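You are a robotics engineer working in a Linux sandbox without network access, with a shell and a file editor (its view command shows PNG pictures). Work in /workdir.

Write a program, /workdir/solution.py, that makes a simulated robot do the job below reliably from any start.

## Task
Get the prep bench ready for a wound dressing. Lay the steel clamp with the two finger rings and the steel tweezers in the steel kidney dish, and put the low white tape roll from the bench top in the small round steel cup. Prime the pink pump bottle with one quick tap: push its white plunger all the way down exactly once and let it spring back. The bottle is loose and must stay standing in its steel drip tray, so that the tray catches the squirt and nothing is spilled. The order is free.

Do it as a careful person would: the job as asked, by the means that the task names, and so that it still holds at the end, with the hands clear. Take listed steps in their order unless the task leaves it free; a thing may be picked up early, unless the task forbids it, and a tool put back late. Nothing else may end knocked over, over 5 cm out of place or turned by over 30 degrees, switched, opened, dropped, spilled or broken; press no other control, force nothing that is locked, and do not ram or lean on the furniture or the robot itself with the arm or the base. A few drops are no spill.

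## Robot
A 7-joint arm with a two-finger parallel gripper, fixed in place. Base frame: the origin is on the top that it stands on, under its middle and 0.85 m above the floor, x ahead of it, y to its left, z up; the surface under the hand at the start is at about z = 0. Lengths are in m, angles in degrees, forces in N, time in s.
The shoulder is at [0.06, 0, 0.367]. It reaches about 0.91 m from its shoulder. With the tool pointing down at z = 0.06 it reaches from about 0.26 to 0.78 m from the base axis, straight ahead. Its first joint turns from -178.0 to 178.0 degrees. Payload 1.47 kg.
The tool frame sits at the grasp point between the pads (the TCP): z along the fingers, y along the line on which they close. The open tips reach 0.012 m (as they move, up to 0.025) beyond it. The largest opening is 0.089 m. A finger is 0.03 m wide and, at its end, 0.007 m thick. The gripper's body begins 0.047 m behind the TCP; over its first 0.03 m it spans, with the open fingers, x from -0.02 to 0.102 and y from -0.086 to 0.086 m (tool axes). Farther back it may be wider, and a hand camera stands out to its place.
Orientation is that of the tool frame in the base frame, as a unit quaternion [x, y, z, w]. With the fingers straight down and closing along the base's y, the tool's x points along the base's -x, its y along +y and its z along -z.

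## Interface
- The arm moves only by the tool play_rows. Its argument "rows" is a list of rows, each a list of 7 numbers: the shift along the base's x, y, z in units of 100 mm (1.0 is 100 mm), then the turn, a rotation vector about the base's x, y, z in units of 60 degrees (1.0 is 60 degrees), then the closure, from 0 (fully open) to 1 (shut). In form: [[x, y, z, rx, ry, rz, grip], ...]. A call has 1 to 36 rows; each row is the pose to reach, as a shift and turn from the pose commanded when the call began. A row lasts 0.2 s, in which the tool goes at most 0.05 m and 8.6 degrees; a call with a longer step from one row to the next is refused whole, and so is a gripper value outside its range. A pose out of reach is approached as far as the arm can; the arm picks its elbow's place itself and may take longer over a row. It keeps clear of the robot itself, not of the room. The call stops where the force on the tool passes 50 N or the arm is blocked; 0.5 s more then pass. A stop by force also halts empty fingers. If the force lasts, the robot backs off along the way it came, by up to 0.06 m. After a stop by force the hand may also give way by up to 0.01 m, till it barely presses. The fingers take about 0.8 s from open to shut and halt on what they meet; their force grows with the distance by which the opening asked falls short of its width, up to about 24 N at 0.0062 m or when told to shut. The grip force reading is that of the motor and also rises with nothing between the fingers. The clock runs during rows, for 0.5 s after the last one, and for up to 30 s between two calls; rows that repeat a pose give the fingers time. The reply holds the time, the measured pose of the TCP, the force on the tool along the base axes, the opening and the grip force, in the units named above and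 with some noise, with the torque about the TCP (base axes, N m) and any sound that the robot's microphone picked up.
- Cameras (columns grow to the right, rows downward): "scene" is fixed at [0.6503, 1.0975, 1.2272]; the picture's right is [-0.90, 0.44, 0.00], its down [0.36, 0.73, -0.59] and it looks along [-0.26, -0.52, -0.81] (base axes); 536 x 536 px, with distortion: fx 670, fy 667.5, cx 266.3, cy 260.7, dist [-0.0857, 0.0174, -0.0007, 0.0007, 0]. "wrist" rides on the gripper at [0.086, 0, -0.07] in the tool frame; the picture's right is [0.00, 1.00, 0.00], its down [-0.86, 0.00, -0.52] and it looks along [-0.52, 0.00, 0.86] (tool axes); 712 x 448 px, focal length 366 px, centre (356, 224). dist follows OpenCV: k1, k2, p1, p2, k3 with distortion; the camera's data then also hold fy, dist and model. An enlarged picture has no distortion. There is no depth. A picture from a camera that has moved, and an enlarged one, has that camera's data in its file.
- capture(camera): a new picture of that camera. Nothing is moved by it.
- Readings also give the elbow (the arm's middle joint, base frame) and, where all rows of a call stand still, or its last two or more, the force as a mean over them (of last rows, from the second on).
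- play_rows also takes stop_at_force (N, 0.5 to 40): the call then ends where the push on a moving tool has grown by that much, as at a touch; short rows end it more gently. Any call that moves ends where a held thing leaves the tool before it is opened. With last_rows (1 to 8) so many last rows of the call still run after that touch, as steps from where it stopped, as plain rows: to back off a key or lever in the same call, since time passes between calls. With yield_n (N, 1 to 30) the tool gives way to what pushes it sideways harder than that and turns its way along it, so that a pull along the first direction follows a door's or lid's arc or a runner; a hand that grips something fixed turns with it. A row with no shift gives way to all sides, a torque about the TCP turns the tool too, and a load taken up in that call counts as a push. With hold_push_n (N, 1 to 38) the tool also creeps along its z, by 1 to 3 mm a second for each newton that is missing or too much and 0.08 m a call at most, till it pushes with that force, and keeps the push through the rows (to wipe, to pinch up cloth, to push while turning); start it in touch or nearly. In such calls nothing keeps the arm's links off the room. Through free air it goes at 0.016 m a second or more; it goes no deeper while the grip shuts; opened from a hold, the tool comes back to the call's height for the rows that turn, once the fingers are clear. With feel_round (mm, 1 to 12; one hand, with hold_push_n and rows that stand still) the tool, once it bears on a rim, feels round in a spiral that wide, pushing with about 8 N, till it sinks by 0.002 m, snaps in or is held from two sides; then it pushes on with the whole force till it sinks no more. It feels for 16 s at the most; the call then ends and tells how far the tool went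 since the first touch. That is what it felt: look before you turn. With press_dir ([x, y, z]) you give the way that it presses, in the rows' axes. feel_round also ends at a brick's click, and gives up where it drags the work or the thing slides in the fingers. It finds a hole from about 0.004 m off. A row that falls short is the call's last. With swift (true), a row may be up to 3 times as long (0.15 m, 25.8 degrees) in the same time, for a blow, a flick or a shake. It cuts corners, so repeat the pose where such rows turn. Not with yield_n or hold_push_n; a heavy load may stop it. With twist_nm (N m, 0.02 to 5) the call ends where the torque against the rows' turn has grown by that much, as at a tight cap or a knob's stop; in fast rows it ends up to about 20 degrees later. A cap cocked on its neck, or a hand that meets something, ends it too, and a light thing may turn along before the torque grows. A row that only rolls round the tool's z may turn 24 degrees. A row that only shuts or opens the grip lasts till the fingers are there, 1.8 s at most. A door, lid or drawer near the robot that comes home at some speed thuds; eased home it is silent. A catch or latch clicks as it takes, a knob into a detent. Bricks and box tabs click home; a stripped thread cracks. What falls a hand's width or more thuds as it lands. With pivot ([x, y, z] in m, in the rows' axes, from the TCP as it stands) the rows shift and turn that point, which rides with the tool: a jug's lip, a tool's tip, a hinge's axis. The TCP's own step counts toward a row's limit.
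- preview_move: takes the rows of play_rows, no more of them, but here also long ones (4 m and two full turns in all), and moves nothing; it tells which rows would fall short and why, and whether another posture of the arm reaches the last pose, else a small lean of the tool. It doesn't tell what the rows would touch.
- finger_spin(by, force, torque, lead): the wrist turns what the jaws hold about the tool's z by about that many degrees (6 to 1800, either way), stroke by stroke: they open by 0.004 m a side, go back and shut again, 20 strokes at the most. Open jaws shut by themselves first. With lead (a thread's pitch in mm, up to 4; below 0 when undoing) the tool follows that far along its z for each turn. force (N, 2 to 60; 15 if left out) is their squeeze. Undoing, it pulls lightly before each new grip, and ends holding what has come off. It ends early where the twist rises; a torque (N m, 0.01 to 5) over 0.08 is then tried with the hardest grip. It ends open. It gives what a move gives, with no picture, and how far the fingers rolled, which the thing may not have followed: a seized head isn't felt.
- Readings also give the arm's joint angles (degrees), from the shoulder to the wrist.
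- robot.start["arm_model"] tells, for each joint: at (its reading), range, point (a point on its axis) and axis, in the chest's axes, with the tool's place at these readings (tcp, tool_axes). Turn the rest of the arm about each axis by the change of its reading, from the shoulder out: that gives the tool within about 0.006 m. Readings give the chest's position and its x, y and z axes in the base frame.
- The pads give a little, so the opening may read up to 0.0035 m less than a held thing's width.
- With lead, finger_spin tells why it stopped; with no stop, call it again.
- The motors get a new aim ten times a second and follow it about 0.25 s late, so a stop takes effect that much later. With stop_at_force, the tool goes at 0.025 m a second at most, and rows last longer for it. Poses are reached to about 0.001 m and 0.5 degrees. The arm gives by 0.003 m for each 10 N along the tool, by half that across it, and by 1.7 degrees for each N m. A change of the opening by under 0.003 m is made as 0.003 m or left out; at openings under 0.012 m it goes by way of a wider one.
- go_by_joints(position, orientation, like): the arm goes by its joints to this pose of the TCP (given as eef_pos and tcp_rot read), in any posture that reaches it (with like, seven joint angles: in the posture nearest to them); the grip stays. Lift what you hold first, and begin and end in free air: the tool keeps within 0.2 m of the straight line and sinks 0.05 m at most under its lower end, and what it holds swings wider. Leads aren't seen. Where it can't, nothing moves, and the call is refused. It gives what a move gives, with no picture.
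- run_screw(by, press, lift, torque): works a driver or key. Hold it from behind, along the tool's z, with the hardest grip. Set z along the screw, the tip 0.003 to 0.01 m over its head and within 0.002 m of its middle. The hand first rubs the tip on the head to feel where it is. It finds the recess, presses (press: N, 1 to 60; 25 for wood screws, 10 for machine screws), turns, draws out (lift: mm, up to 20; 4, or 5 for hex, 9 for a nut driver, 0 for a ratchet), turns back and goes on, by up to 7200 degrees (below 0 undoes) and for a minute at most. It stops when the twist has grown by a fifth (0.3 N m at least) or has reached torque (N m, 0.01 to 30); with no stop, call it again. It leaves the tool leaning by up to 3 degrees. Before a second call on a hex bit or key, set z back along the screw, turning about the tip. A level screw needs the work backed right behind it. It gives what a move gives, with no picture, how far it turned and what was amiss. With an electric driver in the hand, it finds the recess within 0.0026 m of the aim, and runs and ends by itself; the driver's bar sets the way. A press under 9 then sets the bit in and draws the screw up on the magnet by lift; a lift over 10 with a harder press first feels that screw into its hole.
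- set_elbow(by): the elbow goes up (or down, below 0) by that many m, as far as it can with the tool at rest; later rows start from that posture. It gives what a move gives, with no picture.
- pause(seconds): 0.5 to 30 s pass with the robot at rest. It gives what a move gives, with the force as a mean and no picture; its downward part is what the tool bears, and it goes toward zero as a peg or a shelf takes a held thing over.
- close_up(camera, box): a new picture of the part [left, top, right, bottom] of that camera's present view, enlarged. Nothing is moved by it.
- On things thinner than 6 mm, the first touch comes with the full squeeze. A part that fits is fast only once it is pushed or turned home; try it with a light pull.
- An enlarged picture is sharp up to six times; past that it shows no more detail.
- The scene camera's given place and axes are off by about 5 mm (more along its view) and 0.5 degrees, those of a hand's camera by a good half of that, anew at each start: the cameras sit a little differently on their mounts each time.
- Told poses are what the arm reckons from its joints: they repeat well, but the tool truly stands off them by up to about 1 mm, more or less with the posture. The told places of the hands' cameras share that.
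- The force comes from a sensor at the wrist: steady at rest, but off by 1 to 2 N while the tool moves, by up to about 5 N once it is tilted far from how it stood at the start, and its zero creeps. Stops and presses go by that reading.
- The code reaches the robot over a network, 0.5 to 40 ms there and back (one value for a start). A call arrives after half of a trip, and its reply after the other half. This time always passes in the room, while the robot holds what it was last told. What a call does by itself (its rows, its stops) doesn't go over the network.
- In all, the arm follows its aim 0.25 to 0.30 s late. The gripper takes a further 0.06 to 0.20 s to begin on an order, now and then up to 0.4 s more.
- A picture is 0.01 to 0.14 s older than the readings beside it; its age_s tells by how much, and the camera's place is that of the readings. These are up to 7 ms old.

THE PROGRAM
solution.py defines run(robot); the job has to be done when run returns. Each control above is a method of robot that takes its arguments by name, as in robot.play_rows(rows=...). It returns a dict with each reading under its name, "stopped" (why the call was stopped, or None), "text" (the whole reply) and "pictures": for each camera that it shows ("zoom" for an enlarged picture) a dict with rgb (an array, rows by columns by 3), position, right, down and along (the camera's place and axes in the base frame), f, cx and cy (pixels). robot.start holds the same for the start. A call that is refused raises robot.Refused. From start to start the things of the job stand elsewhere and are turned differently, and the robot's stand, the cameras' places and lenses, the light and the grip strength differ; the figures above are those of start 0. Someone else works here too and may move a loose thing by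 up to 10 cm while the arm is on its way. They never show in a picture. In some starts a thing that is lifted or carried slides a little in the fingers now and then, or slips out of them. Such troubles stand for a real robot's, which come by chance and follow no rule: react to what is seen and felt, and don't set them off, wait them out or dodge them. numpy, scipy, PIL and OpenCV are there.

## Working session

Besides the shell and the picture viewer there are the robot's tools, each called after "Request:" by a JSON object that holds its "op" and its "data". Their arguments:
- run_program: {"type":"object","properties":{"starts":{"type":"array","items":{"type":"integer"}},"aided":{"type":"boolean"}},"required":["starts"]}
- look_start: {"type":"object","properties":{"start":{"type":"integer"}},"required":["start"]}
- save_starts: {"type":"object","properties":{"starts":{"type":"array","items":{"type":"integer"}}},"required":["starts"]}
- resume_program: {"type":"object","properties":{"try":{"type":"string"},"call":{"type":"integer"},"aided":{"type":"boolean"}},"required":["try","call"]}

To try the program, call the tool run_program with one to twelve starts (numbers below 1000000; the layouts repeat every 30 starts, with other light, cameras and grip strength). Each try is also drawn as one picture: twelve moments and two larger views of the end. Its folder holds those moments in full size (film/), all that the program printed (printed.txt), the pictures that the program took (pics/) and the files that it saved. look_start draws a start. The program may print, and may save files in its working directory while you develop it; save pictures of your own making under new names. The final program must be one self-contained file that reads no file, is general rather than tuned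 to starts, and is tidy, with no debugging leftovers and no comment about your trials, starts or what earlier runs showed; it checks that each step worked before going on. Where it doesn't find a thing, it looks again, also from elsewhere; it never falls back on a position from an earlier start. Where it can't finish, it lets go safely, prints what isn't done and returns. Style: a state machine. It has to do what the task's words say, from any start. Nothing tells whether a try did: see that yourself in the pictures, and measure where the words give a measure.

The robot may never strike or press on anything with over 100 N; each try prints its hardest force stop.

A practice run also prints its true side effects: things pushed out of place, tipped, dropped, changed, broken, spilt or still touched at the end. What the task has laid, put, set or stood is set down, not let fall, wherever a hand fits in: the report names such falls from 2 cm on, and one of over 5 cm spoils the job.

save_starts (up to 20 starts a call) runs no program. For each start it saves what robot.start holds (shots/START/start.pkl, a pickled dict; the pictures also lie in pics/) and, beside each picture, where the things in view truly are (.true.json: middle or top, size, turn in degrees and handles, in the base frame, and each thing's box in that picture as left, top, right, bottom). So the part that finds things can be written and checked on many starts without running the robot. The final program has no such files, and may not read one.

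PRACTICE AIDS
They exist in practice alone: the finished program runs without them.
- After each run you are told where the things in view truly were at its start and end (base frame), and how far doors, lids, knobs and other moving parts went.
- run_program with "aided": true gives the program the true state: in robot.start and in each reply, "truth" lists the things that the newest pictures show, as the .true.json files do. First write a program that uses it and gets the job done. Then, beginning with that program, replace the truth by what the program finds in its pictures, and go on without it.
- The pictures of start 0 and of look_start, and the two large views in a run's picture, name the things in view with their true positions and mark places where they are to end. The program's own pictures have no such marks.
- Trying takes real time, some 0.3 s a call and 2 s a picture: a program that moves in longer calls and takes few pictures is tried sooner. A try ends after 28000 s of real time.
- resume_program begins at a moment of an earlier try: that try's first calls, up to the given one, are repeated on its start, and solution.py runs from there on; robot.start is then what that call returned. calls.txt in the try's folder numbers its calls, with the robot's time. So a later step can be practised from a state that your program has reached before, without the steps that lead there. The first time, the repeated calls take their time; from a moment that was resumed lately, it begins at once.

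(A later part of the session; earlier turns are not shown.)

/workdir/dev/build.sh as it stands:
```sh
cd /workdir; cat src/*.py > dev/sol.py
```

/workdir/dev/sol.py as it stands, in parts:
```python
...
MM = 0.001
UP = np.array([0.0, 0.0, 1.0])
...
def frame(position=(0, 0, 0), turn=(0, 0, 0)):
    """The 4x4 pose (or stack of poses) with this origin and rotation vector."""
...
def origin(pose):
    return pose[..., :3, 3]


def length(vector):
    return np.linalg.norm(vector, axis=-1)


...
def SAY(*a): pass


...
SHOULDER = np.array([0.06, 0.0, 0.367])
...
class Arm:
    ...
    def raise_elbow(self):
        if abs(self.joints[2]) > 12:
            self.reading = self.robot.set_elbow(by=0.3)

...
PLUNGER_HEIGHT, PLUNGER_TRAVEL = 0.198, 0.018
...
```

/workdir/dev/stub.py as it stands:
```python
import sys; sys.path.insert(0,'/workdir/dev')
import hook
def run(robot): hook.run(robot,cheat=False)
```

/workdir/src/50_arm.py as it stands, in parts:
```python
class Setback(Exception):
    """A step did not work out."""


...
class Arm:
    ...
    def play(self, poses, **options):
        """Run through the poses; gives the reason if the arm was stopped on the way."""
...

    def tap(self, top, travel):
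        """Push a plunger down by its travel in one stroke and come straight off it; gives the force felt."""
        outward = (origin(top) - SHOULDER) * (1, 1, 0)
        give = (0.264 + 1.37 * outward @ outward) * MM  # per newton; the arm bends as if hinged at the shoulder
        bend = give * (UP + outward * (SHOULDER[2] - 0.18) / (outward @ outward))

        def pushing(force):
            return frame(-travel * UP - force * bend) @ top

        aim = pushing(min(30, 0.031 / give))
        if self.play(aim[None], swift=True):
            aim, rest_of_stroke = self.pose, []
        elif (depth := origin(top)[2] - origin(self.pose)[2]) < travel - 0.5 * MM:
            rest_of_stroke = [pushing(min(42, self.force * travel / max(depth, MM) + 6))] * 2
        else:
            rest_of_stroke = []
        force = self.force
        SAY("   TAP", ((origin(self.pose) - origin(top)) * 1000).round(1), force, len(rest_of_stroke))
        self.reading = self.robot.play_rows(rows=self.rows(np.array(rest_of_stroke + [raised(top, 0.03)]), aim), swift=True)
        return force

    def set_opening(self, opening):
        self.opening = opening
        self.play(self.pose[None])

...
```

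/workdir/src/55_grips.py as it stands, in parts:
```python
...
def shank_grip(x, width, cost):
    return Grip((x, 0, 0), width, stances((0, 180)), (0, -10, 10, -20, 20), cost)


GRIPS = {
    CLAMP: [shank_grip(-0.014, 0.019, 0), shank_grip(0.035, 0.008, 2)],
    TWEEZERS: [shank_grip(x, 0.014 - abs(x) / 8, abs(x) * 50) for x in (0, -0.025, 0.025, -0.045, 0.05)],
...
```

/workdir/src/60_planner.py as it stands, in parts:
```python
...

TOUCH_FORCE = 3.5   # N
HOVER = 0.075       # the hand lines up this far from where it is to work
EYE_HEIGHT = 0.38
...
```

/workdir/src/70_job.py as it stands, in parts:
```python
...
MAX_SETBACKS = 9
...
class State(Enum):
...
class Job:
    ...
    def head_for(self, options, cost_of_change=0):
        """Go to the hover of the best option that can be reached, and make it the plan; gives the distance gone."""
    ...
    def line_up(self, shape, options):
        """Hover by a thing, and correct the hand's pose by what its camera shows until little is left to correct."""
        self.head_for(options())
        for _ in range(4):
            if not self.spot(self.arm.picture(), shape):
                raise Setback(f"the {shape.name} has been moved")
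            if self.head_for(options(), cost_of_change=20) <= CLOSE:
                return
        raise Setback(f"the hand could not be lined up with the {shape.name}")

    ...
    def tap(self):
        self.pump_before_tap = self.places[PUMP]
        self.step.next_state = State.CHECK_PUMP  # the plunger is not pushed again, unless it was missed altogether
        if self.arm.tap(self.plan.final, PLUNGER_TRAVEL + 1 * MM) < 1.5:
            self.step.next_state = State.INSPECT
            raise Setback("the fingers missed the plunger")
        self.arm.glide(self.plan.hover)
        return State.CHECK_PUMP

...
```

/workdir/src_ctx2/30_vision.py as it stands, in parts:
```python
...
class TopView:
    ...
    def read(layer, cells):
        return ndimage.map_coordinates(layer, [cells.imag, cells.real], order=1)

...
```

Request:
{"op": "resume_program", "data": {"try": "017_start33", "call": 150, "aided": true}}

```text
start 33: the program ran to its end; ended at 223 s after 25 calls; force stops 0; side effects: none; picture: runs/020_start33/film.png
truly, at the start (base frame, m): artery clamp middle [0.322, 0.281, 0.003], turned 68.0 degrees; steel kidney dish middle [0.307, 0.444, 0.019], turned -144.0 degrees; dressing forceps middle [0.444, 0.308, 0.004], turned 137.0 degrees; white surgical tape middle [0.493, 0.444, 0.013], turned 102.0 degrees; steel gallipot middle [0.166, 0.236, 0.021], turned -83.0 degrees; skin antiseptic pump head middle [0.623, 0.566, 0.188], slid to -0.0 (shut 0.0, open 0.018); one percent lidocaine vial middle [0.134, 0.361, 0.03], turned 55.0 degrees; saline tank lid middle [0.058, 0.782, 0.323], turned to -0.0 degrees (shut 0.0, open 105.0); vortex speed dial middle [0.019, 0.479, 0.046], turned to 0.0 degrees (shut 0.0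, open 200.0); chlorhexidine bottle middle [-0.018, 0.691, 0.595], turned 42.0 degrees; dosing pump start key middle [0.162, 0.75, 0.14], slid to -0.0 (shut 0.0, open 0.004); two percent lidocaine vial middle [0.049, 0.347, 0.03], turned 35.0 degrees; vortex mixer switch middle [-0.022, 0.444, 0.046], turned to -7.0 degrees (shut -7.0, open 7.0); electrode box middle [-0.111, 0.612, 0.585], turned 44.0 degrees; hand rub bottle middle [0.05, 0.779, 0.61], turned 56.0 degrees; dosing pump volume dial middle [0.01, 0.69, 0.1], turned to 0.0 degrees (shut 0.0, open 240.0)
truly, at the end (base frame, m): artery clamp middle [0.32, 0.44, 0.013], turned 30.0 degrees; steel kidney dish middle [0.307, 0.444, 0.019], turned -143.0 degrees; dressing forceps middle [0.304, 0.446, 0.007], turned 38.0 degrees; white surgical tape middle [0.166, 0.235, 0.017], turned -102.0 degrees; steel gallipot middle [0.166, 0.236, 0.021], turned -83.0 degrees; skin antiseptic pump head middle [0.624, 0.567, 0.188], slid to -0.0 (shut 0.0, open 0.018); skin antiseptic pump middle [0.637, 0.581, 0.082], turned -45.0 degrees; steel instrument tray middle [0.615, 0.559, 0.012], turned 45.0 degrees; specimen pot cap middle [0.488, 0.743, 0.063], turned 45.0 degrees; specimen pot middle [0.488, 0.743, 0.033], turned 45.0 degrees; dermatoscope button middle [0.592, 0.864, 0.1], slid to -0.0 (shut 0.0, open 0.004); beige surgical tape middle [0.523, 0.368, 0.013], turned -45.0 degrees; dermatoscope middle [0.579, 0.877, 0.089], turned 45.0 degrees; used syringe middle [0.474, 0.842, 0.011], turned 52.0 degrees
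truly, parts that move: skin antiseptic pump head slides from 0 (shut) to 18 (open) mm: -0 at the start, -0 to 9 on the way, -0 at the end; saline tank lid turns from 0 (shut) to 105 (open) degrees: -0 at the start, -0 to -0 on the way, -0 at the end; vortex speed dial turns from 0 (shut) to 200 (open) degrees: 0 at the start, 0 to 0 on the way, 0 at the end; dosing pump start key slides from 0 (shut) to 4 (open) mm: -0 at the start, -0 to -0 on the way, -0 at the end; vortex mixer switch turns from -7 (shut) to 7 (open) degrees: -7 at the start, -7 to -7 on the way, -7 at the end; dosing pump volume dial turns from 0 (shut) to 240 (open) degrees: 0 at the start, 0 to 0 on the way, 0 at the end; top dressing drawer slides from 0 (shut) to 400 (open) mm: 0 at the start, 0 to 0 on the way, 0 at the end; top drug drawer slides from 0 (shut) to 400 (open) mm: 0 at the start, 0 to 0 on the way, 0 at the end
39 2 0.5 t 1.5 0.8 depth [-0.6  0.2  7.8] 12.2 row 2: the arm was blocked; t | stop depth [ 0.3  1.5 19.4] []
39 2 0.6 t 1.5 0.8 depth [-1.1  0.6  9.1] 12.8 row 2: the arm was blocked; t | stop depth [-0.5  1.6 20.4] []
39 3 0.33 t 1.6 0.9 depth [-0.5  0.7 10. ] 12.4 row 3: the arm was blocked; t | stop depth [ 0.1  1.5 20.8] []
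39 2 0.4 t 1.4 0.9 depth [ 0.3  1.4 10.6] 11.9 row 2: the arm was blocked; t | stop depth [ 1.1  2.3 22.1] []
42 2 0.5 t 1.4 0.9 depth [0.3 0.1 9. ] 11.6 row 2: the arm was blocked; t | stop depth [ 1.   1.6 21.5] []
39 1 1 t 1.3 0.9 depth [-0.4  1.  10.2] 12.0 row 1: the arm was blocked; t | stop depth [ 0.7  1.9 23. ] []
```

Request:
{"op": "resume_program", "data": {"try": "017_start7", "call": 154, "aided": true}}

```text
start 7: the program ran to its end; ended at 205 s after 25 calls; force stops 0; side effects: none; picture: runs/021_start7/film.png
truly, at the start (base frame, m): artery clamp middle [0.729, 0.844, 0.003], turned -103.0 degrees; steel kidney dish middle [0.531, 0.405, 0.019], turned 128.0 degrees; dressing forceps middle [0.567, 0.566, 0.004], turned 74.0 degrees; white surgical tape middle [0.567, 0.721, 0.013], turned 19.0 degrees; steel gallipot middle [0.693, 0.461, 0.021], turned 114.0 degrees; skin antiseptic pump head middle [0.296, 0.353, 0.188], slid to -0.0 (shut 0.0, open 0.018); skin antiseptic pump middle [0.283, 0.339, 0.082], turned 135.0 degrees; specimen pot cap middle [0.431, 0.177, 0.063], turned -135.0 degrees; steel instrument tray middle [0.304, 0.361, 0.012], turned -135.0 degrees
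truly, at the end (base frame, m): artery clamp middle [0.729, 0.844, 0.003], turned -103.0 degrees; steel kidney dish middle [0.532, 0.408, 0.019], turned 127.0 degrees; dressing forceps middle [0.534, 0.412, 0.007], turned 129.0 degrees; white surgical tape middle [0.567, 0.721, 0.013], turned 19.0 degrees; steel gallipot middle [0.693, 0.461, 0.021], turned 114.0 degrees; skin antiseptic pump head middle [0.296, 0.352, 0.188], slid to -0.0 (shut 0.0, open 0.018); skin antiseptic pump middle [0.283, 0.339, 0.082], turned 135.0 degrees; steel instrument tray middle [0.304, 0.361, 0.012], turned -135.0 degrees; specimen pot cap middle [0.431, 0.177, 0.063], turned -135.0 degrees; specimen pot middle [0.431, 0.177, 0.033], turned -135.0 degrees; beige surgical tape middle [0.396, 0.552, 0.013], turned 135.0 degrees; dermatoscope middle [0.339, 0.042, 0.089], turned -135.0 degrees; used syringe middle [0.445, 0.077, 0.011], turned -128.0 degrees
truly, parts that move: skin antiseptic pump head slides from 0 (shut) to 18 (open) mm: -0 at the start, -0 to 18 on the way, -0 at the end; dosing pump start key slides from 0 (shut) to 4 (open) mm: -0 at the start, -0 to -0 on the way, -0 at the end; saline tank lid turns from 0 (shut) to 105 (open) degrees: -0 at the start, -0 to -0 on the way, -0 at the end; dermatoscope button slides from 0 (shut) to 4 (open) mm: -0 at the start, -0 to -0 on the way, -0 at the end; vortex speed dial turns from 0 (shut) to 200 (open) degrees: 0 at the start, 0 to 0 on the way, 0 at the end; vortex mixer switch turns from -7 (shut) to 7 (open) degrees: -7 at the start, -7 to -7 on the way, -7 at the end; top dressing drawer slides from 0 (shut) to 400 (open) mm: 0 at the start, 0 to 0 on the way, 0 at the end; top drug drawer slides from 0 (shut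) to 400 (open) mm: 0 at the start, 0 to 0 on the way, 0 at the end
39 2 0.5 t 1.0 0.8 depth [ 0.7  0.5 18.7] 30.7  | stop depth  []
39 2 0.6 t 1.0 0.9 depth [ 1.   0.6 18.9] 32.1  | stop depth  []
39 3 0.33 t 1.2 0.9 depth [ 1.   0.7 18.5] 30.8  | stop depth  []
39 2 0.4 t 1.0 0.8 depth [ 0.5  0.6 18.9] 31.4  | stop depth  []
42 2 0.5 t 1.0 0.9 depth [ 1.1  1.2 18.9] 33.8  | stop depth  []
39 1 1 t 0.8 0.8 depth [ 0.9  0.  18.4] 30.2  | stop depth  []
```

```bash
cd /workdir; cp dev/stub.py solution.py; python3 - <<'E'
p='src/50_arm.py'; s=open(p).read()
a=s.index('    def tap(self, top, travel):'); b=s.index('    def set_opening')
s=s[:a]+'''    def tap(self, top, travel):
        """Push a plunger down in one stroke, harder than any spring, and come straight off it; gives the depth reached."""
        outward = (origin(top) - SHOULDER) * (1, 1, 0)
        give = ((0.45 + 1.12 * outward @ outward) * UP + 0.24 * outward / length(outward)) * MM  # the arm's, per newton
        stroke = origin(top) - travel * UP - TAP_FORCE * give - origin(self.pose)
        stopped = self.play(frame(np.outer((0.6, 1), stroke)) @ self.pose, swift=True)
        bottom = origin(self.pose)
        SAY("   TAP", ((origin(self.pose) - origin(top)) * 1000).round(1), self.force, (stopped or "")[17:37])
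        lift = 0.05 * UP - (0 if stopped else stroke)
        self.play(frame([lift]) @ self.pose, swift=True)
        if stopped:  # a stopped arm has let up by the time of its reading, but the lift counts from where it was stopped
            bottom = origin(top) - travel * UP if "force" in stopped else origin(self.pose) - lift
        return origin(top)[2] - bottom[2]

'''+s[b:]
s=s.replace('''class Setback(Exception):''','''TOUCH_FORCE, TAP_FORCE = 3.5, 40  # N


class Setback(Exception):''',1)
open(p,'w').write(s)
p='src/60_planner.py'; s=open(p).read()
s=s.replace("TOUCH_FORCE = 3.5   # N\nHOVER = 0.075       #","HOVER = 0.075  #")
open(p,'w').write(s)
p='src/70_job.py'; s=open(p).read()
s=s.replace('''        if self.arm.tap(self.plan.final, PLUNGER_TRAVEL + 1 * MM) < 1.5:
            self.step.next_state = State.INSPECT
            raise Setback("the fingers missed the plunger")
''','''        depth = self.arm.tap(self.plan.final, PLUNGER_TRAVEL)
        SAY("   TAP", round(depth * 1000, 1))
        if depth > PLUNGER_TRAVEL + 15 * MM:
            self.step.next_state = State.INSPECT
            raise Setback("the fingers missed the plunger")
        if depth < PLUNGER_TRAVEL - 2 * MM:
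            self.step.setbacks = MAX_SETBACKS
            raise Setback("the plunger did not go all the way down")
''')
open(p,'w').write(s)
E
sh dev/build.sh; grep -v "^  close_up\|^  capture\|cpu\|set_elbow" runs/017_start34/log.txt | cut -c1-210 | awk '/STATE grasp clamp/{f=1} f' | uniq -c -w 30 | sed -n 1,42p;  grep -v "^  close_up\|^  capture\|cpu\|set_elbow" runs/017_start17/log.txt | cut -c1-170 | awk '/STATE approach clamp/{f=1} /STATE check clamp/{f=0} f' | grep "STATE\|plan\|TRUTH\|held\|SETB\|TOUCH\|WIDTH"
```

```text
      1 STATE grasp clamp
      1   play_rows n=25 t=109.5 p=[0.1831, 0.2545, 0.0259] F=[0.1, -0.2, 0.5] w=0.0448 q=[168, -55, -117, 149, -85, 56, 30] stopped in row 23: the force on the tool changed by as much as was asked; the commanded po 
      1    TOUCH -0.7
      1   play_rows n=1 t=110.3 p=[0.1825, 0.2543, 0.0278] F=[0.2, 0.0, 0.0] w=0.0448 q=[167, -55, -116, 149, -84, 56, 30]  
      1   play_rows n=1 t=111.4 p=[0.1827, 0.2543, 0.0279] F=[0.6, -0.3, -0.2] w=0.0224 q=[168, -55, -116, 149, -84, 56, 30]  
      1    WIDTH 0.0224
      1   play_rows n=5 t=113.0 p=[0.1817, 0.2663, 0.1003] F=[0.7, -0.3, -0.3] w=0.0224 q=[158, -50, -98, 151, -69, 61, 23]  
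      1 STATE carry clamp
     10   preview would fall short: row 10, 11, 12, 13, 14, 15, 16, 17, 18 (row 10: joint 1 at its end (1 is at the shoulder); short by 0.019 m and 5.0 degrees; another posture of the arm reaches the last pose)
      1 SETBACK carry clamp the place is out of reach, or there is no clear way to it
      1    plan [0.183 0.254 0.027] [ 94. -10.  -0.] 11.0
      1 STATE recover clamp
      1   play_rows n=1 t=114.7 p=[0.1816, 0.2667, 0.1004] F=[0.4, 0.2, -0.3] w=0.0224 q=[158, -50, -98, 151, -69, 61, 23]  
      1   play_rows n=3 t=115.8 p=[0.1823, 0.2665, 0.1608] F=[0.4, -0.1, -0.5] w=0.0224 q=[148, -50, -82, 151, -59, 69, 18]  
      1 STATE choose clamp
      1 STATE inspect clamp
      1   play_rows n=12 t=121.3 p=[0.2072, 0.4415, 0.3017] F=[0.7, 0.1, -0.4] w=0.0216 q=[75, -6, -9, 131, 23, 46, -73]  
      1    TRUTH artery clamp [0.183, 0.239, 0.003] -> [0.204, 0.446, 0.276] -57.0 30
      1    held [ 18.    0.1 -30.5] -1 tilt 30 cz 1.6
      1    spot kidney dish [(0.49)]
      1    note kidney dish [0.342 0.57  0.   ] 37 err [1.4 5.7 0. ] 0 view 20
      1   play_rows n=1 t=123.4 p=[0.1785, 0.4309, 0.3025] F=[0.4, 0.3, -0.1] w=0.0216 q=[76, -10, -7, 136, 22, 44, -69]  
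      1    TRUTH artery clamp [0.204, 0.446, 0.276] -> [0.176, 0.436, 0.276] -56.0 30
      1    held [ 17.8   0.6 -30.4] 0 tilt 30 cz 0.8
      1   play_rows n=1 t=124.2 p=[0.217, 0.4129, 0.3024] F=[0.3, -0.2, 0.1] w=0.0216 q=[73, -10, -10, 135, 22, 47, -75]  
      1    TRUTH artery clamp [0.176, 0.436, 0.276] -> [0.214, 0.418, 0.276] -56.0 30
      1    held [ 17.5   0.6 -30.4] 0 tilt 30 cz 0.9
      1 STATE carry clamp
      1   play_rows n=24 t=130.1 p=[0.3371, 0.5738, 0.1054] F=[0.8, -0.1, -0.5] w=0.0208 q=[64, 56, -3, 69, 8, 64, 25]  
      1    TRUTH artery clamp [0.214, 0.418, 0.276] -> [0.335, 0.572, 0.08] -146.0 0
      1    held [-5.5  0.3 -2.8] 1 tilt 0 cz 1.2
      1    spot kidney dish []
      1    confirm kidney dish 0.27 0.81 4.0
      1    note kidney dish [0.342 0.57  0.   ] 37 err [1.4 5.7 0. ] 0 view 23
      1   play_rows n=2 t=132.4 p=[0.3363, 0.5728, 0.1061] F=[0.6, 0.3, -0.5] w=0.0208 q=[64, 56, -3, 68, 8, 66, 26]  
      1    plan [0.337 0.573 0.031] [ 33. -10.  -0.] 10.9
      1 STATE set_down clamp
      1   play_rows n=27 t=135.9 p=[0.3363, 0.5735, 0.0437] F=[0.4, 0.1, 0.2] w=0.0208 q=[64, 63, -2, 66, 8, 60, 25] stopped in row 15: the force on the tool changed by as much as was asked; the commanded po 
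      1    TOUCH 13.1
      1    TRUTH artery clamp [0.335, 0.572, 0.08] -> [0.334, 0.572, 0.016] -147.0 9
      1    held [ -5.8  -0.  -14.1] 0 tilt 9 cz -1.2
      1    confirm kidney dish 0.47 0.86 4.2
STATE approach clamp
   plan [0.217 0.227 0.027] [ 33. -10.  -0.] 8.5
STATE grasp clamp
   TOUCH 0.3
   WIDTH 0.016
  play_rows n=5 t=122.2 p=[0.221, 0.2296, 0.0569] F=[0.2, -0.2, -0.2] w=0.0 q=[1, 20, 42, 157, -34, 21, 43] stopped in row 3: the held thing left the tool; the commanded 
SETBACK grasp clamp stopped in row 3: the held thing left the tool; the commanded pose is now the measured one
STATE recover clamp
STATE choose clamp
STATE inspect clamp
   TRUTH artery clamp [0.193, 0.214, 0.003] -> [0.189, 0.22, 0.003] 31.0 0
STATE approach clamp
   plan [0.212 0.233 0.027] [ 21. -10.  -0.] 9.8
STATE grasp clamp
   TOUCH 0.1
   WIDTH 0.0152
  play_rows n=5 t=154.1 p=[0.217, 0.2344, 0.0582] F=[0.2, 0.0, -0.1] w=0.0 q=[42, 13, 12, 159, 10, 17, 22] stopped in row 3: the held thing left the tool; the commanded p
SETBACK grasp clamp stopped in row 3: the held thing left the tool; the commanded pose is now the measured one
STATE recover clamp
STATE choose clamp
STATE inspect clamp
   TRUTH artery clamp [0.189, 0.22, 0.003] -> [0.191, 0.217, 0.003] 20.0 0
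STATE approach clamp
   plan [0.177 0.208 0.027] [ 19. -20.  -0.] 10.0
STATE grasp clamp
   TOUCH 0.2
   WIDTH 0.0216
STATE carry clamp
   TRUTH artery clamp [0.191, 0.217, 0.003] -> [0.29, 0.605, 0.081] 51.0 10
   held [ -0.8   0.8 -13.5] 1 tilt 10 cz 1.6
   plan [0.277 0.588 0.028] [ 50. -10.  -0.] 11.8
STATE set_down clamp
   TOUCH 12.3
   TRUTH artery clamp [0.29, 0.605, 0.081] -> [0.289, 0.604, 0.014] 50.0 0
   held [-0.1  0.5 -5.3] 1 tilt 0 cz -2.3
```

```bash
cd /workdir; python3 - <<'E'
p='src/70_job.py'; s=open(p).read()
s=s.replace('''until little is left to correct."""
        self.head_for(options())''','''until little is left to correct."""
        self.arm.raise_elbow()
        self.head_for(options())''')
open(p,'w').write(s)
p='src/55_grips.py'; s=open(p).read()
s=s.replace("shank_grip(0.035, 0.008, 2)","shank_grip(0.035, 0.012, 4)")
open(p,'w').write(s)
E
sh dev/build.sh; timeout 550 python3 dev/fake.py 12 2>&1 | tail -20 | cut -c1-320; cat solution.py
```

```text
12 grasps 3 t=212 Done: lay the tweezers in the kidney dish.|Done: lay the clamp in the kidney dish.|Done: put the white tape roll in the steel cup.|NOT done: prime the pump bottle; the fingers missed the plunger.
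import sys; sys.path.insert(0,'/workdir/dev')
import hook
def run(robot): hook.run(robot,cheat=False)
```

Request:
{"op": "run_program", "data": {"starts": [30,35,36,38,40,41,43,44,47,76], "aided": true}}

```text
start 30: the program ran to its end; ended at 391 s after 292 calls; force stops 0; side effects: none; picture: runs/022_start30/film.png
truly, at the start (base frame, m): artery clamp middle [0.434, 0.274, 0.003], turned 34.0 degrees; steel kidney dish middle [0.355, 0.593, 0.019], turned 47.0 degrees; dressing forceps middle [0.201, 0.148, 0.004], turned -168.0 degrees; white surgical tape middle [0.421, 0.47, 0.013], turned -149.0 degrees; steel gallipot middle [0.256, 0.473, 0.021], turned 128.0 degrees; skin antiseptic pump head middle [0.623, 0.566, 0.188], slid to -0.0 (shut 0.0, open 0.018)
truly, at the end (base frame, m): artery clamp middle [0.355, 0.603, 0.008], turned 53.0 degrees; steel kidney dish middle [0.354, 0.588, 0.019], turned 48.0 degrees; dressing forceps middle [0.201, 0.148, 0.004], turned -168.0 degrees; white surgical tape middle [0.256, 0.472, 0.017], turned 122.0 degrees; steel gallipot middle [0.256, 0.473, 0.021], turned 128.0 degrees; skin antiseptic pump head middle [0.623, 0.567, 0.188], slid to -0.0 (shut 0.0, open 0.018); skin antiseptic pump middle [0.636, 0.58, 0.082], turned -45.0 degrees; steel instrument tray middle [0.615, 0.559, 0.012], turned 45.0 degrees; beige surgical tape middle [0.523, 0.368, 0.013], turned -45.0 degrees; specimen pot cap middle [0.488, 0.743, 0.063], turned 45.0 degrees; specimen pot middle [0.488, 0.743, 0.033], turned 45.0 degrees; dermatoscope button middle [0.592, 0.864, 0.1], slid to -0.0 (shut 0.0, open 0.004)
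truly, parts that move: skin antiseptic pump head slides from 0 (shut) to 18 (open) mm: -0 at the start, -0 to 8.2 on the way, -0 at the end; dosing pump start key slides from 0 (shut) to 4 (open) mm: -0 at the start, -0 to -0 on the way, -0 at the end; saline tank lid turns from 0 (shut) to 105 (open) degrees: -0 at the start, -0 to -0 on the way, -0 at the end; dermatoscope button slides from 0 (shut) to 4 (open) mm: -0 at the start, -0 to -0 on the way, -0 at the end; top dressing drawer slides from 0 (shut) to 400 (open) mm: 0 at the start, 0 to 0 on the way, 0 at the end; label printer lid turns from 0 (shut) to 100 (open) degrees: -0 at the start, -0 to -0 on the way, -0 at the end; vortex speed dial turns from 0 (shut) to 200 (open) degrees: 0 at the start, 0 to 0 on the way, 0 at the end; top drug drawer slides from 0 (shut) to 400 (open) mm: 0 at the start, 0 to 0 on the way, 0 at the end
NOT done: lay the tweezers in the kidney dish; the fingers did not get hold of the tweezers.
Done: lay the clamp in the kidney dish.
Done: put the white tape roll in the steel cup.
Done: prime the pump bottle.

start 35: the program ran to its end; ended at 212 s after 165 calls; force stops 0; side effects: none; picture: runs/022_start35/film.png
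truly, at the start (base frame, m): artery clamp middle [0.355, 0.319, 0.003], turned 179.0 degrees; steel kidney dish middle [0.273, 0.574, 0.019], turned -134.0 degrees; dressing forceps middle [0.345, 0.441, 0.004], turned 48.0 degrees; white surgical tape middle [0.293, 0.464, 0.013], turned -40.0 degrees; steel gallipot middle [0.167, 0.351, 0.021], turned 127.0 degrees; skin antiseptic pump head middle [0.587, 0.602, 0.188], slid to -0.0 (shut 0.0, open 0.018)
truly, at the end (base frame, m): artery clamp middle [0.272, 0.564, 0.013], turned -128.0 degrees; steel kidney dish middle [0.273, 0.578, 0.019], turned -133.0 degrees; dressing forceps middle [0.269, 0.58, 0.007], turned 47.0 degrees; white surgical tape middle [0.167, 0.351, 0.017], turned -18.0 degrees; steel gallipot middle [0.167, 0.351, 0.021], turned 127.0 degrees; skin antiseptic pump head middle [0.587, 0.602, 0.188], slid to -0.0 (shut 0.0, open 0.018); skin antiseptic pump middle [0.601, 0.616, 0.082], turned -45.0 degrees; steel instrument tray middle [0.58, 0.594, 0.012], turned 45.0 degrees; beige surgical tape middle [0.488, 0.403, 0.013], turned -45.0 degrees; specimen pot cap middle [0.452, 0.778, 0.063], turned 45.0 degrees; specimen pot middle [0.452, 0.778, 0.033], turned 45.0 degrees; dermatoscope button middle [0.557, 0.9, 0.1], slid to -0.0 (shut 0.0, open 0.004); dermatoscope middle [0.544, 0.912, 0.089], turned 45.0 degrees
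truly, parts that move: skin antiseptic pump head slides from 0 (shut) to 18 (open) mm: -0 at the start, -0 to 6.8 on the way, -0 at the end; dosing pump start key slides from 0 (shut) to 4 (open) mm: -0 at the start, -0 to -0 on the way, -0 at the end; vortex speed dial turns from 0 (shut) to 200 (open) degrees: 0 at the start, 0 to 0 on the way, 0 at the end; dosing pump volume dial turns from 0 (shut) to 240 (open) degrees: 0 at the start, 0 to 0 on the way, 0 at the end; vortex mixer switch turns from -7 (shut) to 7 (open) degrees: -7 at the start, -7 to -7 on the way, -7 at the end; top drug drawer slides from 0 (shut) to 400 (open) mm: 0 at the start, 0 to 0 on the way, 0 at the end; analyser run key slides from 0 (shut) to 4 (open) mm: -0 at the start, -0 to -0 on the way, -0 at the end; dermatoscope button slides from 0 (shut) to 4 (open) mm: -0 at the start, -0 to -0 on the way, -0 at the end
Done: lay the tweezers in the kidney dish.
Done: lay the clamp in the kidney dish.
Done: put the white tape roll in the steel cup.
Done: prime the pump bottle.

start 36: the program ran to its end; ended at 235 s after 168 calls; force stops 0; side effects: none; picture: runs/022_start36/film.png
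truly, at the start (base frame, m): artery clamp middle [0.24, 0.167, 0.003], turned -113.0 degrees; steel kidney dish middle [0.39, 0.611, 0.019], turned -119.0 degrees; dressing forceps middle [0.148, 0.282, 0.004], turned 65.0 degrees; white surgical tape middle [0.427, 0.468, 0.013], turned -166.0 degrees; steel gallipot middle [0.071, 0.454, 0.021], turned -56.0 degrees; skin antiseptic pump head middle [0.623, 0.566, 0.188], slid to -0.0 (shut 0.0, open 0.018); one percent lidocaine vial middle [0.134, 0.361, 0.03], turned 55.0 degrees; vortex speed dial middle [0.019, 0.479, 0.046], turned to 0.0 degrees (shut 0.0, open 200.0); two percent lidocaine vial middle [0.049, 0.346, 0.03], turned 35.0 degrees; vortex mixer switch middle [-0.022, 0.444, 0.046], turned to -7.0 degrees (shut -7.0, open 7.0); dosing pump start key middle [0.162, 0.75, 0.14], slid to -0.0 (shut 0.0, open 0.004); vortex mixer middle [-0.053, 0.52, 0.062], turned 45.0 degrees
truly, at the end (base frame, m): artery clamp middle [0.401, 0.619, 0.013], turned 55.0 degrees; steel kidney dish middle [0.387, 0.613, 0.019], turned -119.0 degrees; dressing forceps middle [0.384, 0.616, 0.007], turned 59.0 degrees; white surgical tape middle [0.07, 0.455, 0.017], turned -109.0 degrees; steel gallipot middle [0.071, 0.454, 0.021], turned -56.0 degrees; skin antiseptic pump head middle [0.623, 0.566, 0.188], slid to -0.0 (shut 0.0, open 0.018); skin antiseptic pump middle [0.637, 0.58, 0.082], turned -45.0 degrees; steel instrument tray middle [0.615, 0.559, 0.012], turned 45.0 degrees; specimen pot cap middle [0.488, 0.742, 0.063], turned 45.0 degrees; beige surgical tape middle [0.523, 0.368, 0.013], turned -45.0 degrees; specimen pot middle [0.488, 0.742, 0.033], turned 45.0 degrees; dermatoscope middle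 [0.58, 0.877, 0.089], turned 45.0 degrees
truly, parts that move: skin antiseptic pump head slides from 0 (shut) to 18 (open) mm: -0 at the start, -0 to 7.2 on the way, -0 at the end; vortex speed dial turns from 0 (shut) to 200 (open) degrees: 0 at the start, 0 to 0 on the way, 0 at the end; vortex mixer switch turns from -7 (shut) to 7 (open) degrees: -7 at the start, -7 to -7 on the way, -7 at the end; dosing pump start key slides from 0 (shut) to 4 (open) mm: -0 at the start, -0 to -0 on the way, -0 at the end; dermatoscope button slides from 0 (shut) to 4 (open) mm: -0 at the start, -0 to -0 on the way, -0 at the end; label print key slides from 0 (shut) to 4 (open) mm: -0 at the start, -0 to -0 on the way, -0 at the end; label printer lid turns from 0 (shut) to 100 (open) degrees: -0 at the start, -0 to -0 on the way, -0 at the end; analyser run key slides from 0 (shut) to 4 (open) mm: -0 at the start, -0 to -0 on the way, -0 at the end
Done: lay the tweezers in the kidney dish.
Done: lay the clamp in the kidney dish.
Done: put the white tape roll in the steel cup.
Done: prime the pump bottle.

start 38: the program ran to its end; ended at 216 s after 171 calls; force stops 0; side effects: none; picture: runs/022_start38/film.png
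truly, at the start (base frame, m): artery clamp middle [0.381, 0.463, 0.003], turned -141.0 degrees; steel kidney dish middle [0.355, 0.593, 0.019], turned 47.0 degrees; dressing forceps middle [0.465, 0.323, 0.004], turned 146.0 degrees; white surgical tape middle [0.32, 0.227, 0.013], turned -102.0 degrees; steel gallipot middle [0.256, 0.297, 0.021], turned 22.0 degrees; skin antiseptic pump head middle [0.623, 0.566, 0.188], slid to -0.0 (shut 0.0, open 0.018)
truly, at the end (base frame, m): artery clamp middle [0.348, 0.59, 0.013], turned -141.0 degrees; steel kidney dish middle [0.362, 0.592, 0.019], turned 43.0 degrees; dressing forceps middle [0.366, 0.591, 0.007], turned 45.0 degrees; white surgical tape middle [0.257, 0.296, 0.017], turned -107.0 degrees; steel gallipot middle [0.256, 0.297, 0.021], turned 22.0 degrees; skin antiseptic pump head middle [0.623, 0.567, 0.188], slid to -0.0 (shut 0.0, open 0.018); skin antiseptic pump middle [0.636, 0.58, 0.082], turned -45.0 degrees; steel instrument tray middle [0.615, 0.559, 0.012], turned 45.0 degrees; beige surgical tape middle [0.523, 0.368, 0.013], turned -45.0 degrees; specimen pot cap middle [0.488, 0.743, 0.063], turned 45.0 degrees; specimen pot middle [0.488, 0.743, 0.033], turned 45.0 degrees; dermatoscope middle [0.579, 0.877, 0.089], turned 45.0 degrees
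truly, parts that move: skin antiseptic pump head slides from 0 (shut) to 18 (open) mm: -0 at the start, -0 to 6.4 on the way, -0 at the end; dosing pump start key slides from 0 (shut) to 4 (open) mm: -0 at the start, -0 to -0 on the way, -0 at the end; saline tank lid turns from 0 (shut) to 105 (open) degrees: -0 at the start, -0 to -0 on the way, -0 at the end; dermatoscope button slides from 0 (shut) to 4 (open) mm: -0 at the start, -0 to -0 on the way, -0 at the end; top dressing drawer slides from 0 (shut) to 400 (open) mm: 0 at the start, 0 to 0 on the way, 0 at the end; top drug drawer slides from 0 (shut) to 400 (open) mm: 0 at the start, 0 to 0 on the way, 0 at the end; label printer lid turns from 0 (shut) to 100 (open) degrees: -0 at the start, -0 to -0 on the way, -0 at the end; vortex mixer switch turns from -7 (shut) to 7 (open) degrees: -7 at the start, -7 to -7 on the way, -7 at the end
Done: lay the tweezers in the kidney dish.
Done: lay the clamp in the kidney dish.
Done: put the white tape roll in the steel cup.
Done: prime the pump bottle.

start 40: the program ran to its end; ended at 214 s after 163 calls; force stops 0; side effects: none; picture: runs/022_start40/film.png
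truly, at the start (base frame, m): artery clamp middle [0.218, 0.356, 0.003], turned 113.0 degrees; steel kidney dish middle [0.332, 0.638, 0.019], turned -138.0 degrees; dressing forceps middle [0.387, 0.369, 0.004], turned -135.0 degrees; white surgical tape middle [0.343, 0.494, 0.013], turned -71.0 degrees; steel gallipot middle [0.232, 0.504, 0.021], turned -130.0 degrees; skin antiseptic pump head middle [0.587, 0.602, 0.188], slid to -0.0 (shut 0.0, open 0.018); beige surgical tape middle [0.488, 0.403, 0.013], turned -45.0 degrees
truly, at the end (base frame, m): artery clamp middle [0.325, 0.623, 0.013], turned -134.0 degrees; steel kidney dish middle [0.327, 0.638, 0.019], turned -139.0 degrees; dressing forceps middle [0.324, 0.638, 0.007], turned -138.0 degrees; white surgical tape middle [0.232, 0.505, 0.017], turned 14.0 degrees; steel gallipot middle [0.232, 0.504, 0.021], turned -130.0 degrees; skin antiseptic pump head middle [0.587, 0.602, 0.188], slid to -0.0 (shut 0.0, open 0.018); skin antiseptic pump middle [0.601, 0.616, 0.082], turned -45.0 degrees; steel instrument tray middle [0.58, 0.594, 0.012], turned 45.0 degrees; beige surgical tape middle [0.488, 0.403, 0.013], turned -45.0 degrees; specimen pot cap middle [0.452, 0.778, 0.063], turned 45.0 degrees; specimen pot middle [0.452, 0.778, 0.033], turned 45.0 degrees
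truly, parts that move: skin antiseptic pump head slides from 0 (shut) to 18 (open) mm: -0 at the start, -0 to 7.8 on the way, -0 at the end; dosing pump start key slides from 0 (shut) to 4 (open) mm: -0 at the start, -0 to -0 on the way, -0 at the end; saline tank lid turns from 0 (shut) to 105 (open) degrees: -0 at the start, -0 to -0 on the way, -0 at the end; label print key slides from 0 (shut) to 4 (open) mm: -0 at the start, -0 to -0 on the way, -0 at the end; label printer lid turns from 0 (shut) to 100 (open) degrees: -0 at the start, -0 to -0 on the way, -0 at the end; top dressing drawer slides from 0 (shut) to 400 (open) mm: 0 at the start, 0 to 0 on the way, 0 at the end; vortex speed dial turns from 0 (shut) to 200 (open) degrees: 0 at the start, 0 to 0 on the way, 0 at the end; top drug drawer slides from 0 (shut) to 400 (open) mm: 0 at the start, 0 to 0 on the way, 0 at the end
Done: lay the tweezers in the kidney dish.
Done: lay the clamp in the kidney dish.
Done: put the white tape roll in the steel cup.
Done: prime the pump bottle.

start 41: the program ran to its end; ended at 213 s after 163 calls; force stops 1, the hardest at 50 N; side effects: none; picture: runs/022_start41/film.png
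truly, at the start (base frame, m): artery clamp middle [0.189, 0.189, 0.003], turned -35.0 degrees; steel kidney dish middle [0.268, 0.5, 0.019], turned 51.0 degrees; dressing forceps middle [0.427, 0.272, 0.004], turned -139.0 degrees; white surgical tape middle [0.405, 0.473, 0.013], turned -81.0 degrees; steel gallipot middle [0.083, 0.563, 0.021], turned -44.0 degrees; skin antiseptic pump head middle [0.623, 0.566, 0.188], slid to -0.0 (shut 0.0, open 0.018)
truly, at the end (base frame, m): artery clamp middle [0.266, 0.511, 0.013], turned 57.0 degrees; steel kidney dish middle [0.268, 0.497, 0.019], turned 51.0 degrees; dressing forceps middle [0.27, 0.494, 0.007], turned -130.0 degrees; white surgical tape middle [0.084, 0.563, 0.017], turned -136.0 degrees; steel gallipot middle [0.083, 0.563, 0.021], turned -44.0 degrees; skin antiseptic pump head middle [0.623, 0.566, 0.188], slid to -0.0 (shut 0.0, open 0.018); skin antiseptic pump middle [0.636, 0.58, 0.082], turned -45.0 degrees; steel instrument tray middle [0.615, 0.559, 0.012], turned 45.0 degrees; specimen pot cap middle [0.488, 0.743, 0.063], turned 45.0 degrees; beige surgical tape middle [0.523, 0.368, 0.013], turned -45.0 degrees; specimen pot middle [0.488, 0.743, 0.033], turned 45.0 degrees; dermatoscope middle [0.579, 0.877, 0.089], turned 45.0 degrees
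truly, parts that move: skin antiseptic pump head slides from 0 (shut) to 18 (open) mm: -0 at the start, -0 to 3.2 on the way, -0 at the end; dosing pump start key slides from 0 (shut) to 4 (open) mm: -0 at the start, -0 to -0 on the way, -0 at the end; vortex speed dial turns from 0 (shut) to 200 (open) degrees: 0 at the start, 0 to 0 on the way, 0 at the end; vortex mixer switch turns from -7 (shut) to 7 (open) degrees: -7 at the start, -7 to -7 on the way, -7 at the end; top drug drawer slides from 0 (shut) to 400 (open) mm: 0 at the start, 0 to 0 on the way, 0 at the end; top dressing drawer slides from 0 (shut) to 400 (open) mm: 0 at the start, 0 to 0 on the way, 0 at the end; dosing pump volume dial turns from 0 (shut) to 240 (open) degrees: 0 at the start, 0 to 0 on the way, 0 at the end; analyser run key slides from 0 (shut) to 4 (open) mm: -0 at the start, -0 to -0 on the way, -0 at the end
Done: lay the tweezers in the kidney dish.
Done: lay the clamp in the kidney dish.
Done: put the white tape roll in the steel cup.
Done: prime the pump bottle.

start 43: the program ran to its end; ended at 233 s after 165 calls; force stops 0; side effects: none; picture: runs/022_start43/film.png
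truly, at the start (base frame, m): artery clamp middle [0.197, -0.006, 0.003], turned -119.0 degrees; steel kidney dish middle [0.728, 0.255, 0.019], turned 96.0 degrees; dressing forceps middle [0.389, 0.098, 0.004], turned -33.0 degrees; white surgical tape middle [0.364, 0.015, 0.013], turned -84.0 degrees; steel gallipot middle [0.312, 0.314, 0.021], turned -49.0 degrees; skin antiseptic pump head middle [0.791, 0.01, 0.188], slid to -0.0 (shut 0.0, open 0.018); saline tank lid middle [0.544, 0.562, 0.323], turned to -0.0 degrees (shut 0.0, open 105.0); chlorhexidine bottle middle [0.426, 0.551, 0.595], turned -3.0 degrees; electrode box middle [0.305, 0.561, 0.585], turned -1.0 degrees; formalin pot middle [0.181, 0.546, 0.554], turned 13.0 degrees; hand rub bottle middle [0.536, 0.565, 0.61], turned 11.0 degrees; dosing pump volume dial middle [0.445, 0.53, 0.1], turned to 0.0 degrees (shut 0.0, open 240.0); formalin pot middle [0.092, 0.546, 0.554], turned -8.0 degrees; vortex speed dial middle [0.302, 0.375, 0.046], turned to 0.0 degrees (shut 0.0, open 200.0); dosing pump start key middle [0.595, 0.465, 0.14], slid to -0.0 (shut 0.0, open 0.004); vortex mixer middle [0.28, 0.455, 0.062], turned 0.0 degrees
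truly, at the end (base frame, m): artery clamp middle [0.722, 0.257, 0.013], turned 105.0 degrees; steel kidney dish middle [0.733, 0.25, 0.019], turned 99.0 degrees; dressing forceps middle [0.736, 0.25, 0.007], turned -83.0 degrees; white surgical tape middle [0.311, 0.314, 0.017], turned -46.0 degrees; steel gallipot middle [0.312, 0.314, 0.021], turned -49.0 degrees; skin antiseptic pump head middle [0.791, 0.01, 0.188], slid to -0.0 (shut 0.0, open 0.018); skin antiseptic pump middle [0.81, 0.01, 0.082], turned -90.0 degrees; steel instrument tray middle [0.78, 0.01, 0.012], turned 0.0 degrees; specimen pot cap middle [0.82, 0.23, 0.063], turned 0.0 degrees; specimen pot middle [0.82, 0.23, 0.033], turned 0.0 degrees; dermatoscope button middle [0.98, 0.242, 0.1], slid to -0.0 (shut 0.0, open 0.004); beige surgical tape middle [0.58, -0.06, 0.013], turned -90.0 degrees; dermatoscope middle [0.98, 0.26, 0.089], turned 0.0 degrees
truly, parts that move: skin antiseptic pump head slides from 0 (shut) to 18 (open) mm: -0 at the start, -0 to 10.8 on the way, -0 at the end; saline tank lid turns from 0 (shut) to 105 (open) degrees: -0 at the start, -0 to -0 on the way, -0 at the end; dosing pump volume dial turns from 0 (shut) to 240 (open) degrees: 0 at the start, 0 to 0 on the way, 0 at the end; vortex speed dial turns from 0 (shut) to 200 (open) degrees: 0 at the start, 0 to 0 on the way, 0 at the end; dosing pump start key slides from 0 (shut) to 4 (open) mm: -0 at the start, -0 to -0 on the way, -0 at the end; label printer lid turns from 0 (shut) to 100 (open) degrees: -0 at the start, -0 to -0 on the way, -0 at the end; dermatoscope button slides from 0 (shut) to 4 (open) mm: -0 at the start, -0 to -0 on the way, -0 at the end; vortex mixer switch turns from -7 (shut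) to 7 (open) degrees: -7 at the start, -7 to -7 on the way, -7 at the end
Done: lay the tweezers in the kidney dish.
Done: lay the clamp in the kidney dish.
Done: put the white tape roll in the steel cup.
Done: prime the pump bottle.

start 44: the program ran to its end; ended at 235 s after 196 calls; force stops 0; side effects: none; picture: runs/022_start44/film.png
truly, at the start (base frame, m): artery clamp middle [0.257, 0.206, 0.003], turned -171.0 degrees; steel kidney dish middle [0.297, 0.519, 0.019], turned -136.0 degrees; dressing forceps middle [0.368, 0.306, 0.004], turned 8.0 degrees; white surgical tape middle [0.317, 0.404, 0.013], turned -2.0 degrees; steel gallipot middle [0.153, 0.378, 0.021], turned 49.0 degrees; skin antiseptic pump head middle [0.552, 0.566, 0.188], slid to -0.0 (shut 0.0, open 0.018); beige surgical tape middle [0.452, 0.368, 0.013], turned -45.0 degrees
truly, at the end (base frame, m): artery clamp middle [0.292, 0.512, 0.013], turned -131.0 degrees; steel kidney dish middle [0.294, 0.525, 0.019], turned -134.0 degrees; dressing forceps middle [0.29, 0.527, 0.007], turned 46.0 degrees; white surgical tape middle [0.152, 0.379, 0.017], turned -55.0 degrees; steel gallipot middle [0.153, 0.378, 0.021], turned 49.0 degrees; skin antiseptic pump head middle [0.552, 0.567, 0.188], slid to -0.0 (shut 0.0, open 0.018); skin antiseptic pump middle [0.566, 0.58, 0.082], turned -45.0 degrees; steel instrument tray middle [0.544, 0.559, 0.012], turned 45.0 degrees; beige surgical tape middle [0.452, 0.368, 0.013], turned -45.0 degrees; specimen pot cap middle [0.417, 0.743, 0.063], turned 45.0 degrees; specimen pot middle [0.417, 0.743, 0.033], turned 45.0 degrees; dermatoscope button middle [0.522, 0.864, 0.1], slid to -0.0 (shut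 0.0, open 0.004)
truly, parts that move: skin antiseptic pump head slides from 0 (shut) to 18 (open) mm: -0 at the start, -0 to 5.2 on the way, -0 at the end; dosing pump start key slides from 0 (shut) to 4 (open) mm: -0 at the start, -0 to -0 on the way, -0 at the end; dermatoscope button slides from 0 (shut) to 4 (open) mm: -0 at the start, -0 to -0 on the way, -0 at the end; saline tank lid turns from 0 (shut) to 105 (open) degrees: -0 at the start, -0 to -0 on the way, -0 at the end; top dressing drawer slides from 0 (shut) to 400 (open) mm: 0 at the start, 0 to 0 on the way, 0 at the end; top drug drawer slides from 0 (shut) to 400 (open) mm: 0 at the start, 0 to 0 on the way, 0 at the end; vortex speed dial turns from 0 (shut) to 200 (open) degrees: 0 at the start, 0 to 0 on the way, 0 at the end; vortex mixer switch turns from -7 (shut) to 7 (open) degrees: -7 at the start, -7 to -7 on the way, -7 at the end
Done: lay the tweezers in the kidney dish.
Done: lay the clamp in the kidney dish.
Done: put the white tape roll in the steel cup.
Done: prime the pump bottle.

start 47: the program ran to its end; ended at 221 s after 164 calls; force stops 0; side effects: none; picture: runs/022_start47/film.png
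truly, at the start (base frame, m): artery clamp middle [0.193, 0.214, 0.003], turned 33.0 degrees; steel kidney dish middle [0.284, 0.593, 0.019], turned 47.0 degrees; dressing forceps middle [0.097, 0.269, 0.004], turned -116.0 degrees; white surgical tape middle [0.318, 0.489, 0.013], turned 162.0 degrees; steel gallipot middle [-0.004, 0.431, 0.021], turned 57.0 degrees; skin antiseptic pump head middle [0.552, 0.566, 0.188], slid to -0.0 (shut 0.0, open 0.018)
truly, at the end (base frame, m): artery clamp middle [0.28, 0.61, 0.013], turned 53.0 degrees; steel kidney dish middle [0.281, 0.594, 0.019], turned 45.0 degrees; dressing forceps middle [0.28, 0.592, 0.007], turned -135.0 degrees; white surgical tape middle [-0.005, 0.43, 0.017], turned -132.0 degrees; steel gallipot middle [-0.004, 0.43, 0.021], turned 56.0 degrees; skin antiseptic pump head middle [0.552, 0.567, 0.188], slid to -0.0 (shut 0.0, open 0.018); skin antiseptic pump middle [0.566, 0.58, 0.082], turned -45.0 degrees; steel instrument tray middle [0.544, 0.559, 0.012], turned 45.0 degrees; specimen pot cap middle [0.417, 0.743, 0.063], turned 45.0 degrees; specimen pot middle [0.417, 0.743, 0.033], turned 45.0 degrees; dermatoscope button middle [0.522, 0.864, 0.1], slid to -0.0 (shut 0.0, open 0.004); beige surgical tape middle [0.452, 0.368, 0.013], turned -45.0 degrees; dermatoscope middle [0.509, 0.877, 0.089], turned 45.0 degrees
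truly, parts that move: skin antiseptic pump head slides from 0 (shut) to 18 (open) mm: -0 at the start, -0 to 2.8 on the way, -0 at the end; dosing pump start key slides from 0 (shut) to 4 (open) mm: -0 at the start, -0 to -0 on the way, -0 at the end; saline tank lid turns from 0 (shut) to 105 (open) degrees: -0 at the start, -0 to -0 on the way, -0 at the end; vortex mixer switch turns from -7 (shut) to 7 (open) degrees: -7 at the start, -7 to -7 on the way, -7 at the end; vortex speed dial turns from 0 (shut) to 200 (open) degrees: 0 at the start, 0 to 0 on the way, 0 at the end; analyser run key slides from 0 (shut) to 4 (open) mm: -0 at the start, -0 to -0 on the way, -0 at the end; top drug drawer slides from 0 (shut) to 400 (open) mm: 0 at the start, 0 to 0 on the way, 0 at the end; middle drug drawer slides from 0 (shut) to 400 (open) mm: 0 at the start, 0 to 0 on the way, 0 at the end
Done: lay the tweezers in the kidney dish.
Done: lay the clamp in the kidney dish.
Done: put the white tape roll in the steel cup.
Done: prime the pump bottle.

start 76: the program ran to its end; ended at 265 s after 200 calls; force stops 0; side effects: none; picture: runs/022_start76/film.png
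truly, at the start (base frame, m): artery clamp middle [0.112, 0.151, 0.003], turned 113.0 degrees; steel kidney dish middle [0.351, 0.555, 0.019], turned -104.0 degrees; dressing forceps middle [0.341, 0.289, 0.004], turned 107.0 degrees; white surgical tape middle [0.215, 0.334, 0.013], turned -55.0 degrees; steel gallipot middle [0.208, 0.443, 0.021], turned 57.0 degrees; skin antiseptic pump head middle [0.587, 0.531, 0.188], slid to -0.0 (shut 0.0, open 0.018)
truly, at the end (base frame, m): artery clamp middle [0.355, 0.563, 0.012], turned 69.0 degrees; steel kidney dish middle [0.342, 0.556, 0.019], turned -103.0 degrees; dressing forceps middle [0.337, 0.556, 0.007], turned 77.0 degrees; white surgical tape middle [0.208, 0.443, 0.017], turned -51.0 degrees; steel gallipot middle [0.208, 0.443, 0.021], turned 57.0 degrees; skin antiseptic pump head middle [0.588, 0.531, 0.188], slid to -0.0 (shut 0.0, open 0.018); skin antiseptic pump middle [0.601, 0.545, 0.082], turned -45.0 degrees; steel instrument tray middle [0.58, 0.524, 0.012], turned 45.0 degrees; specimen pot cap middle [0.452, 0.707, 0.063], turned 45.0 degrees; specimen pot middle [0.452, 0.707, 0.033], turned 45.0 degrees; dermatoscope button middle [0.557, 0.829, 0.1], slid to -0.0 (shut 0.0, open 0.004); beige surgical tape middle [0.488, 0.333, 0.013], turned -45.0 degrees; dermatoscope middle [0.544, 0.842, 0.089], turned 45.0 degrees
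truly, parts that move: skin antiseptic pump head slides from 0 (shut) to 18 (open) mm: -0 at the start, -0 to 6.4 on the way, -0 at the end; dosing pump start key slides from 0 (shut) to 4 (open) mm: -0 at the start, -0 to -0 on the way, -0 at the end; dermatoscope button slides from 0 (shut) to 4 (open) mm: -0 at the start, -0 to -0 on the way, -0 at the end; saline tank lid turns from 0 (shut) to 105 (open) degrees: -0 at the start, -0 to -0 on the way, -0 at the end; vortex speed dial turns from 0 (shut) to 200 (open) degrees: 0 at the start, 0 to 0 on the way, 0 at the end; top drug drawer slides from 0 (shut) to 400 (open) mm: 0 at the start, 0 to 0 on the way, 0 at the end; top dressing drawer slides from 0 (shut) to 400 (open) mm: 0 at the start, 0 to 0 on the way, 0 at the end; vortex mixer switch turns from -7 (shut) to 7 (open) degrees: -7 at the start, -7 to -7 on the way, -7 at the end
Done: lay the tweezers in the kidney dish.
Done: lay the clamp in the kidney dish.
Done: put the white tape roll in the steel cup.
Done: prime the pump bottle.
```

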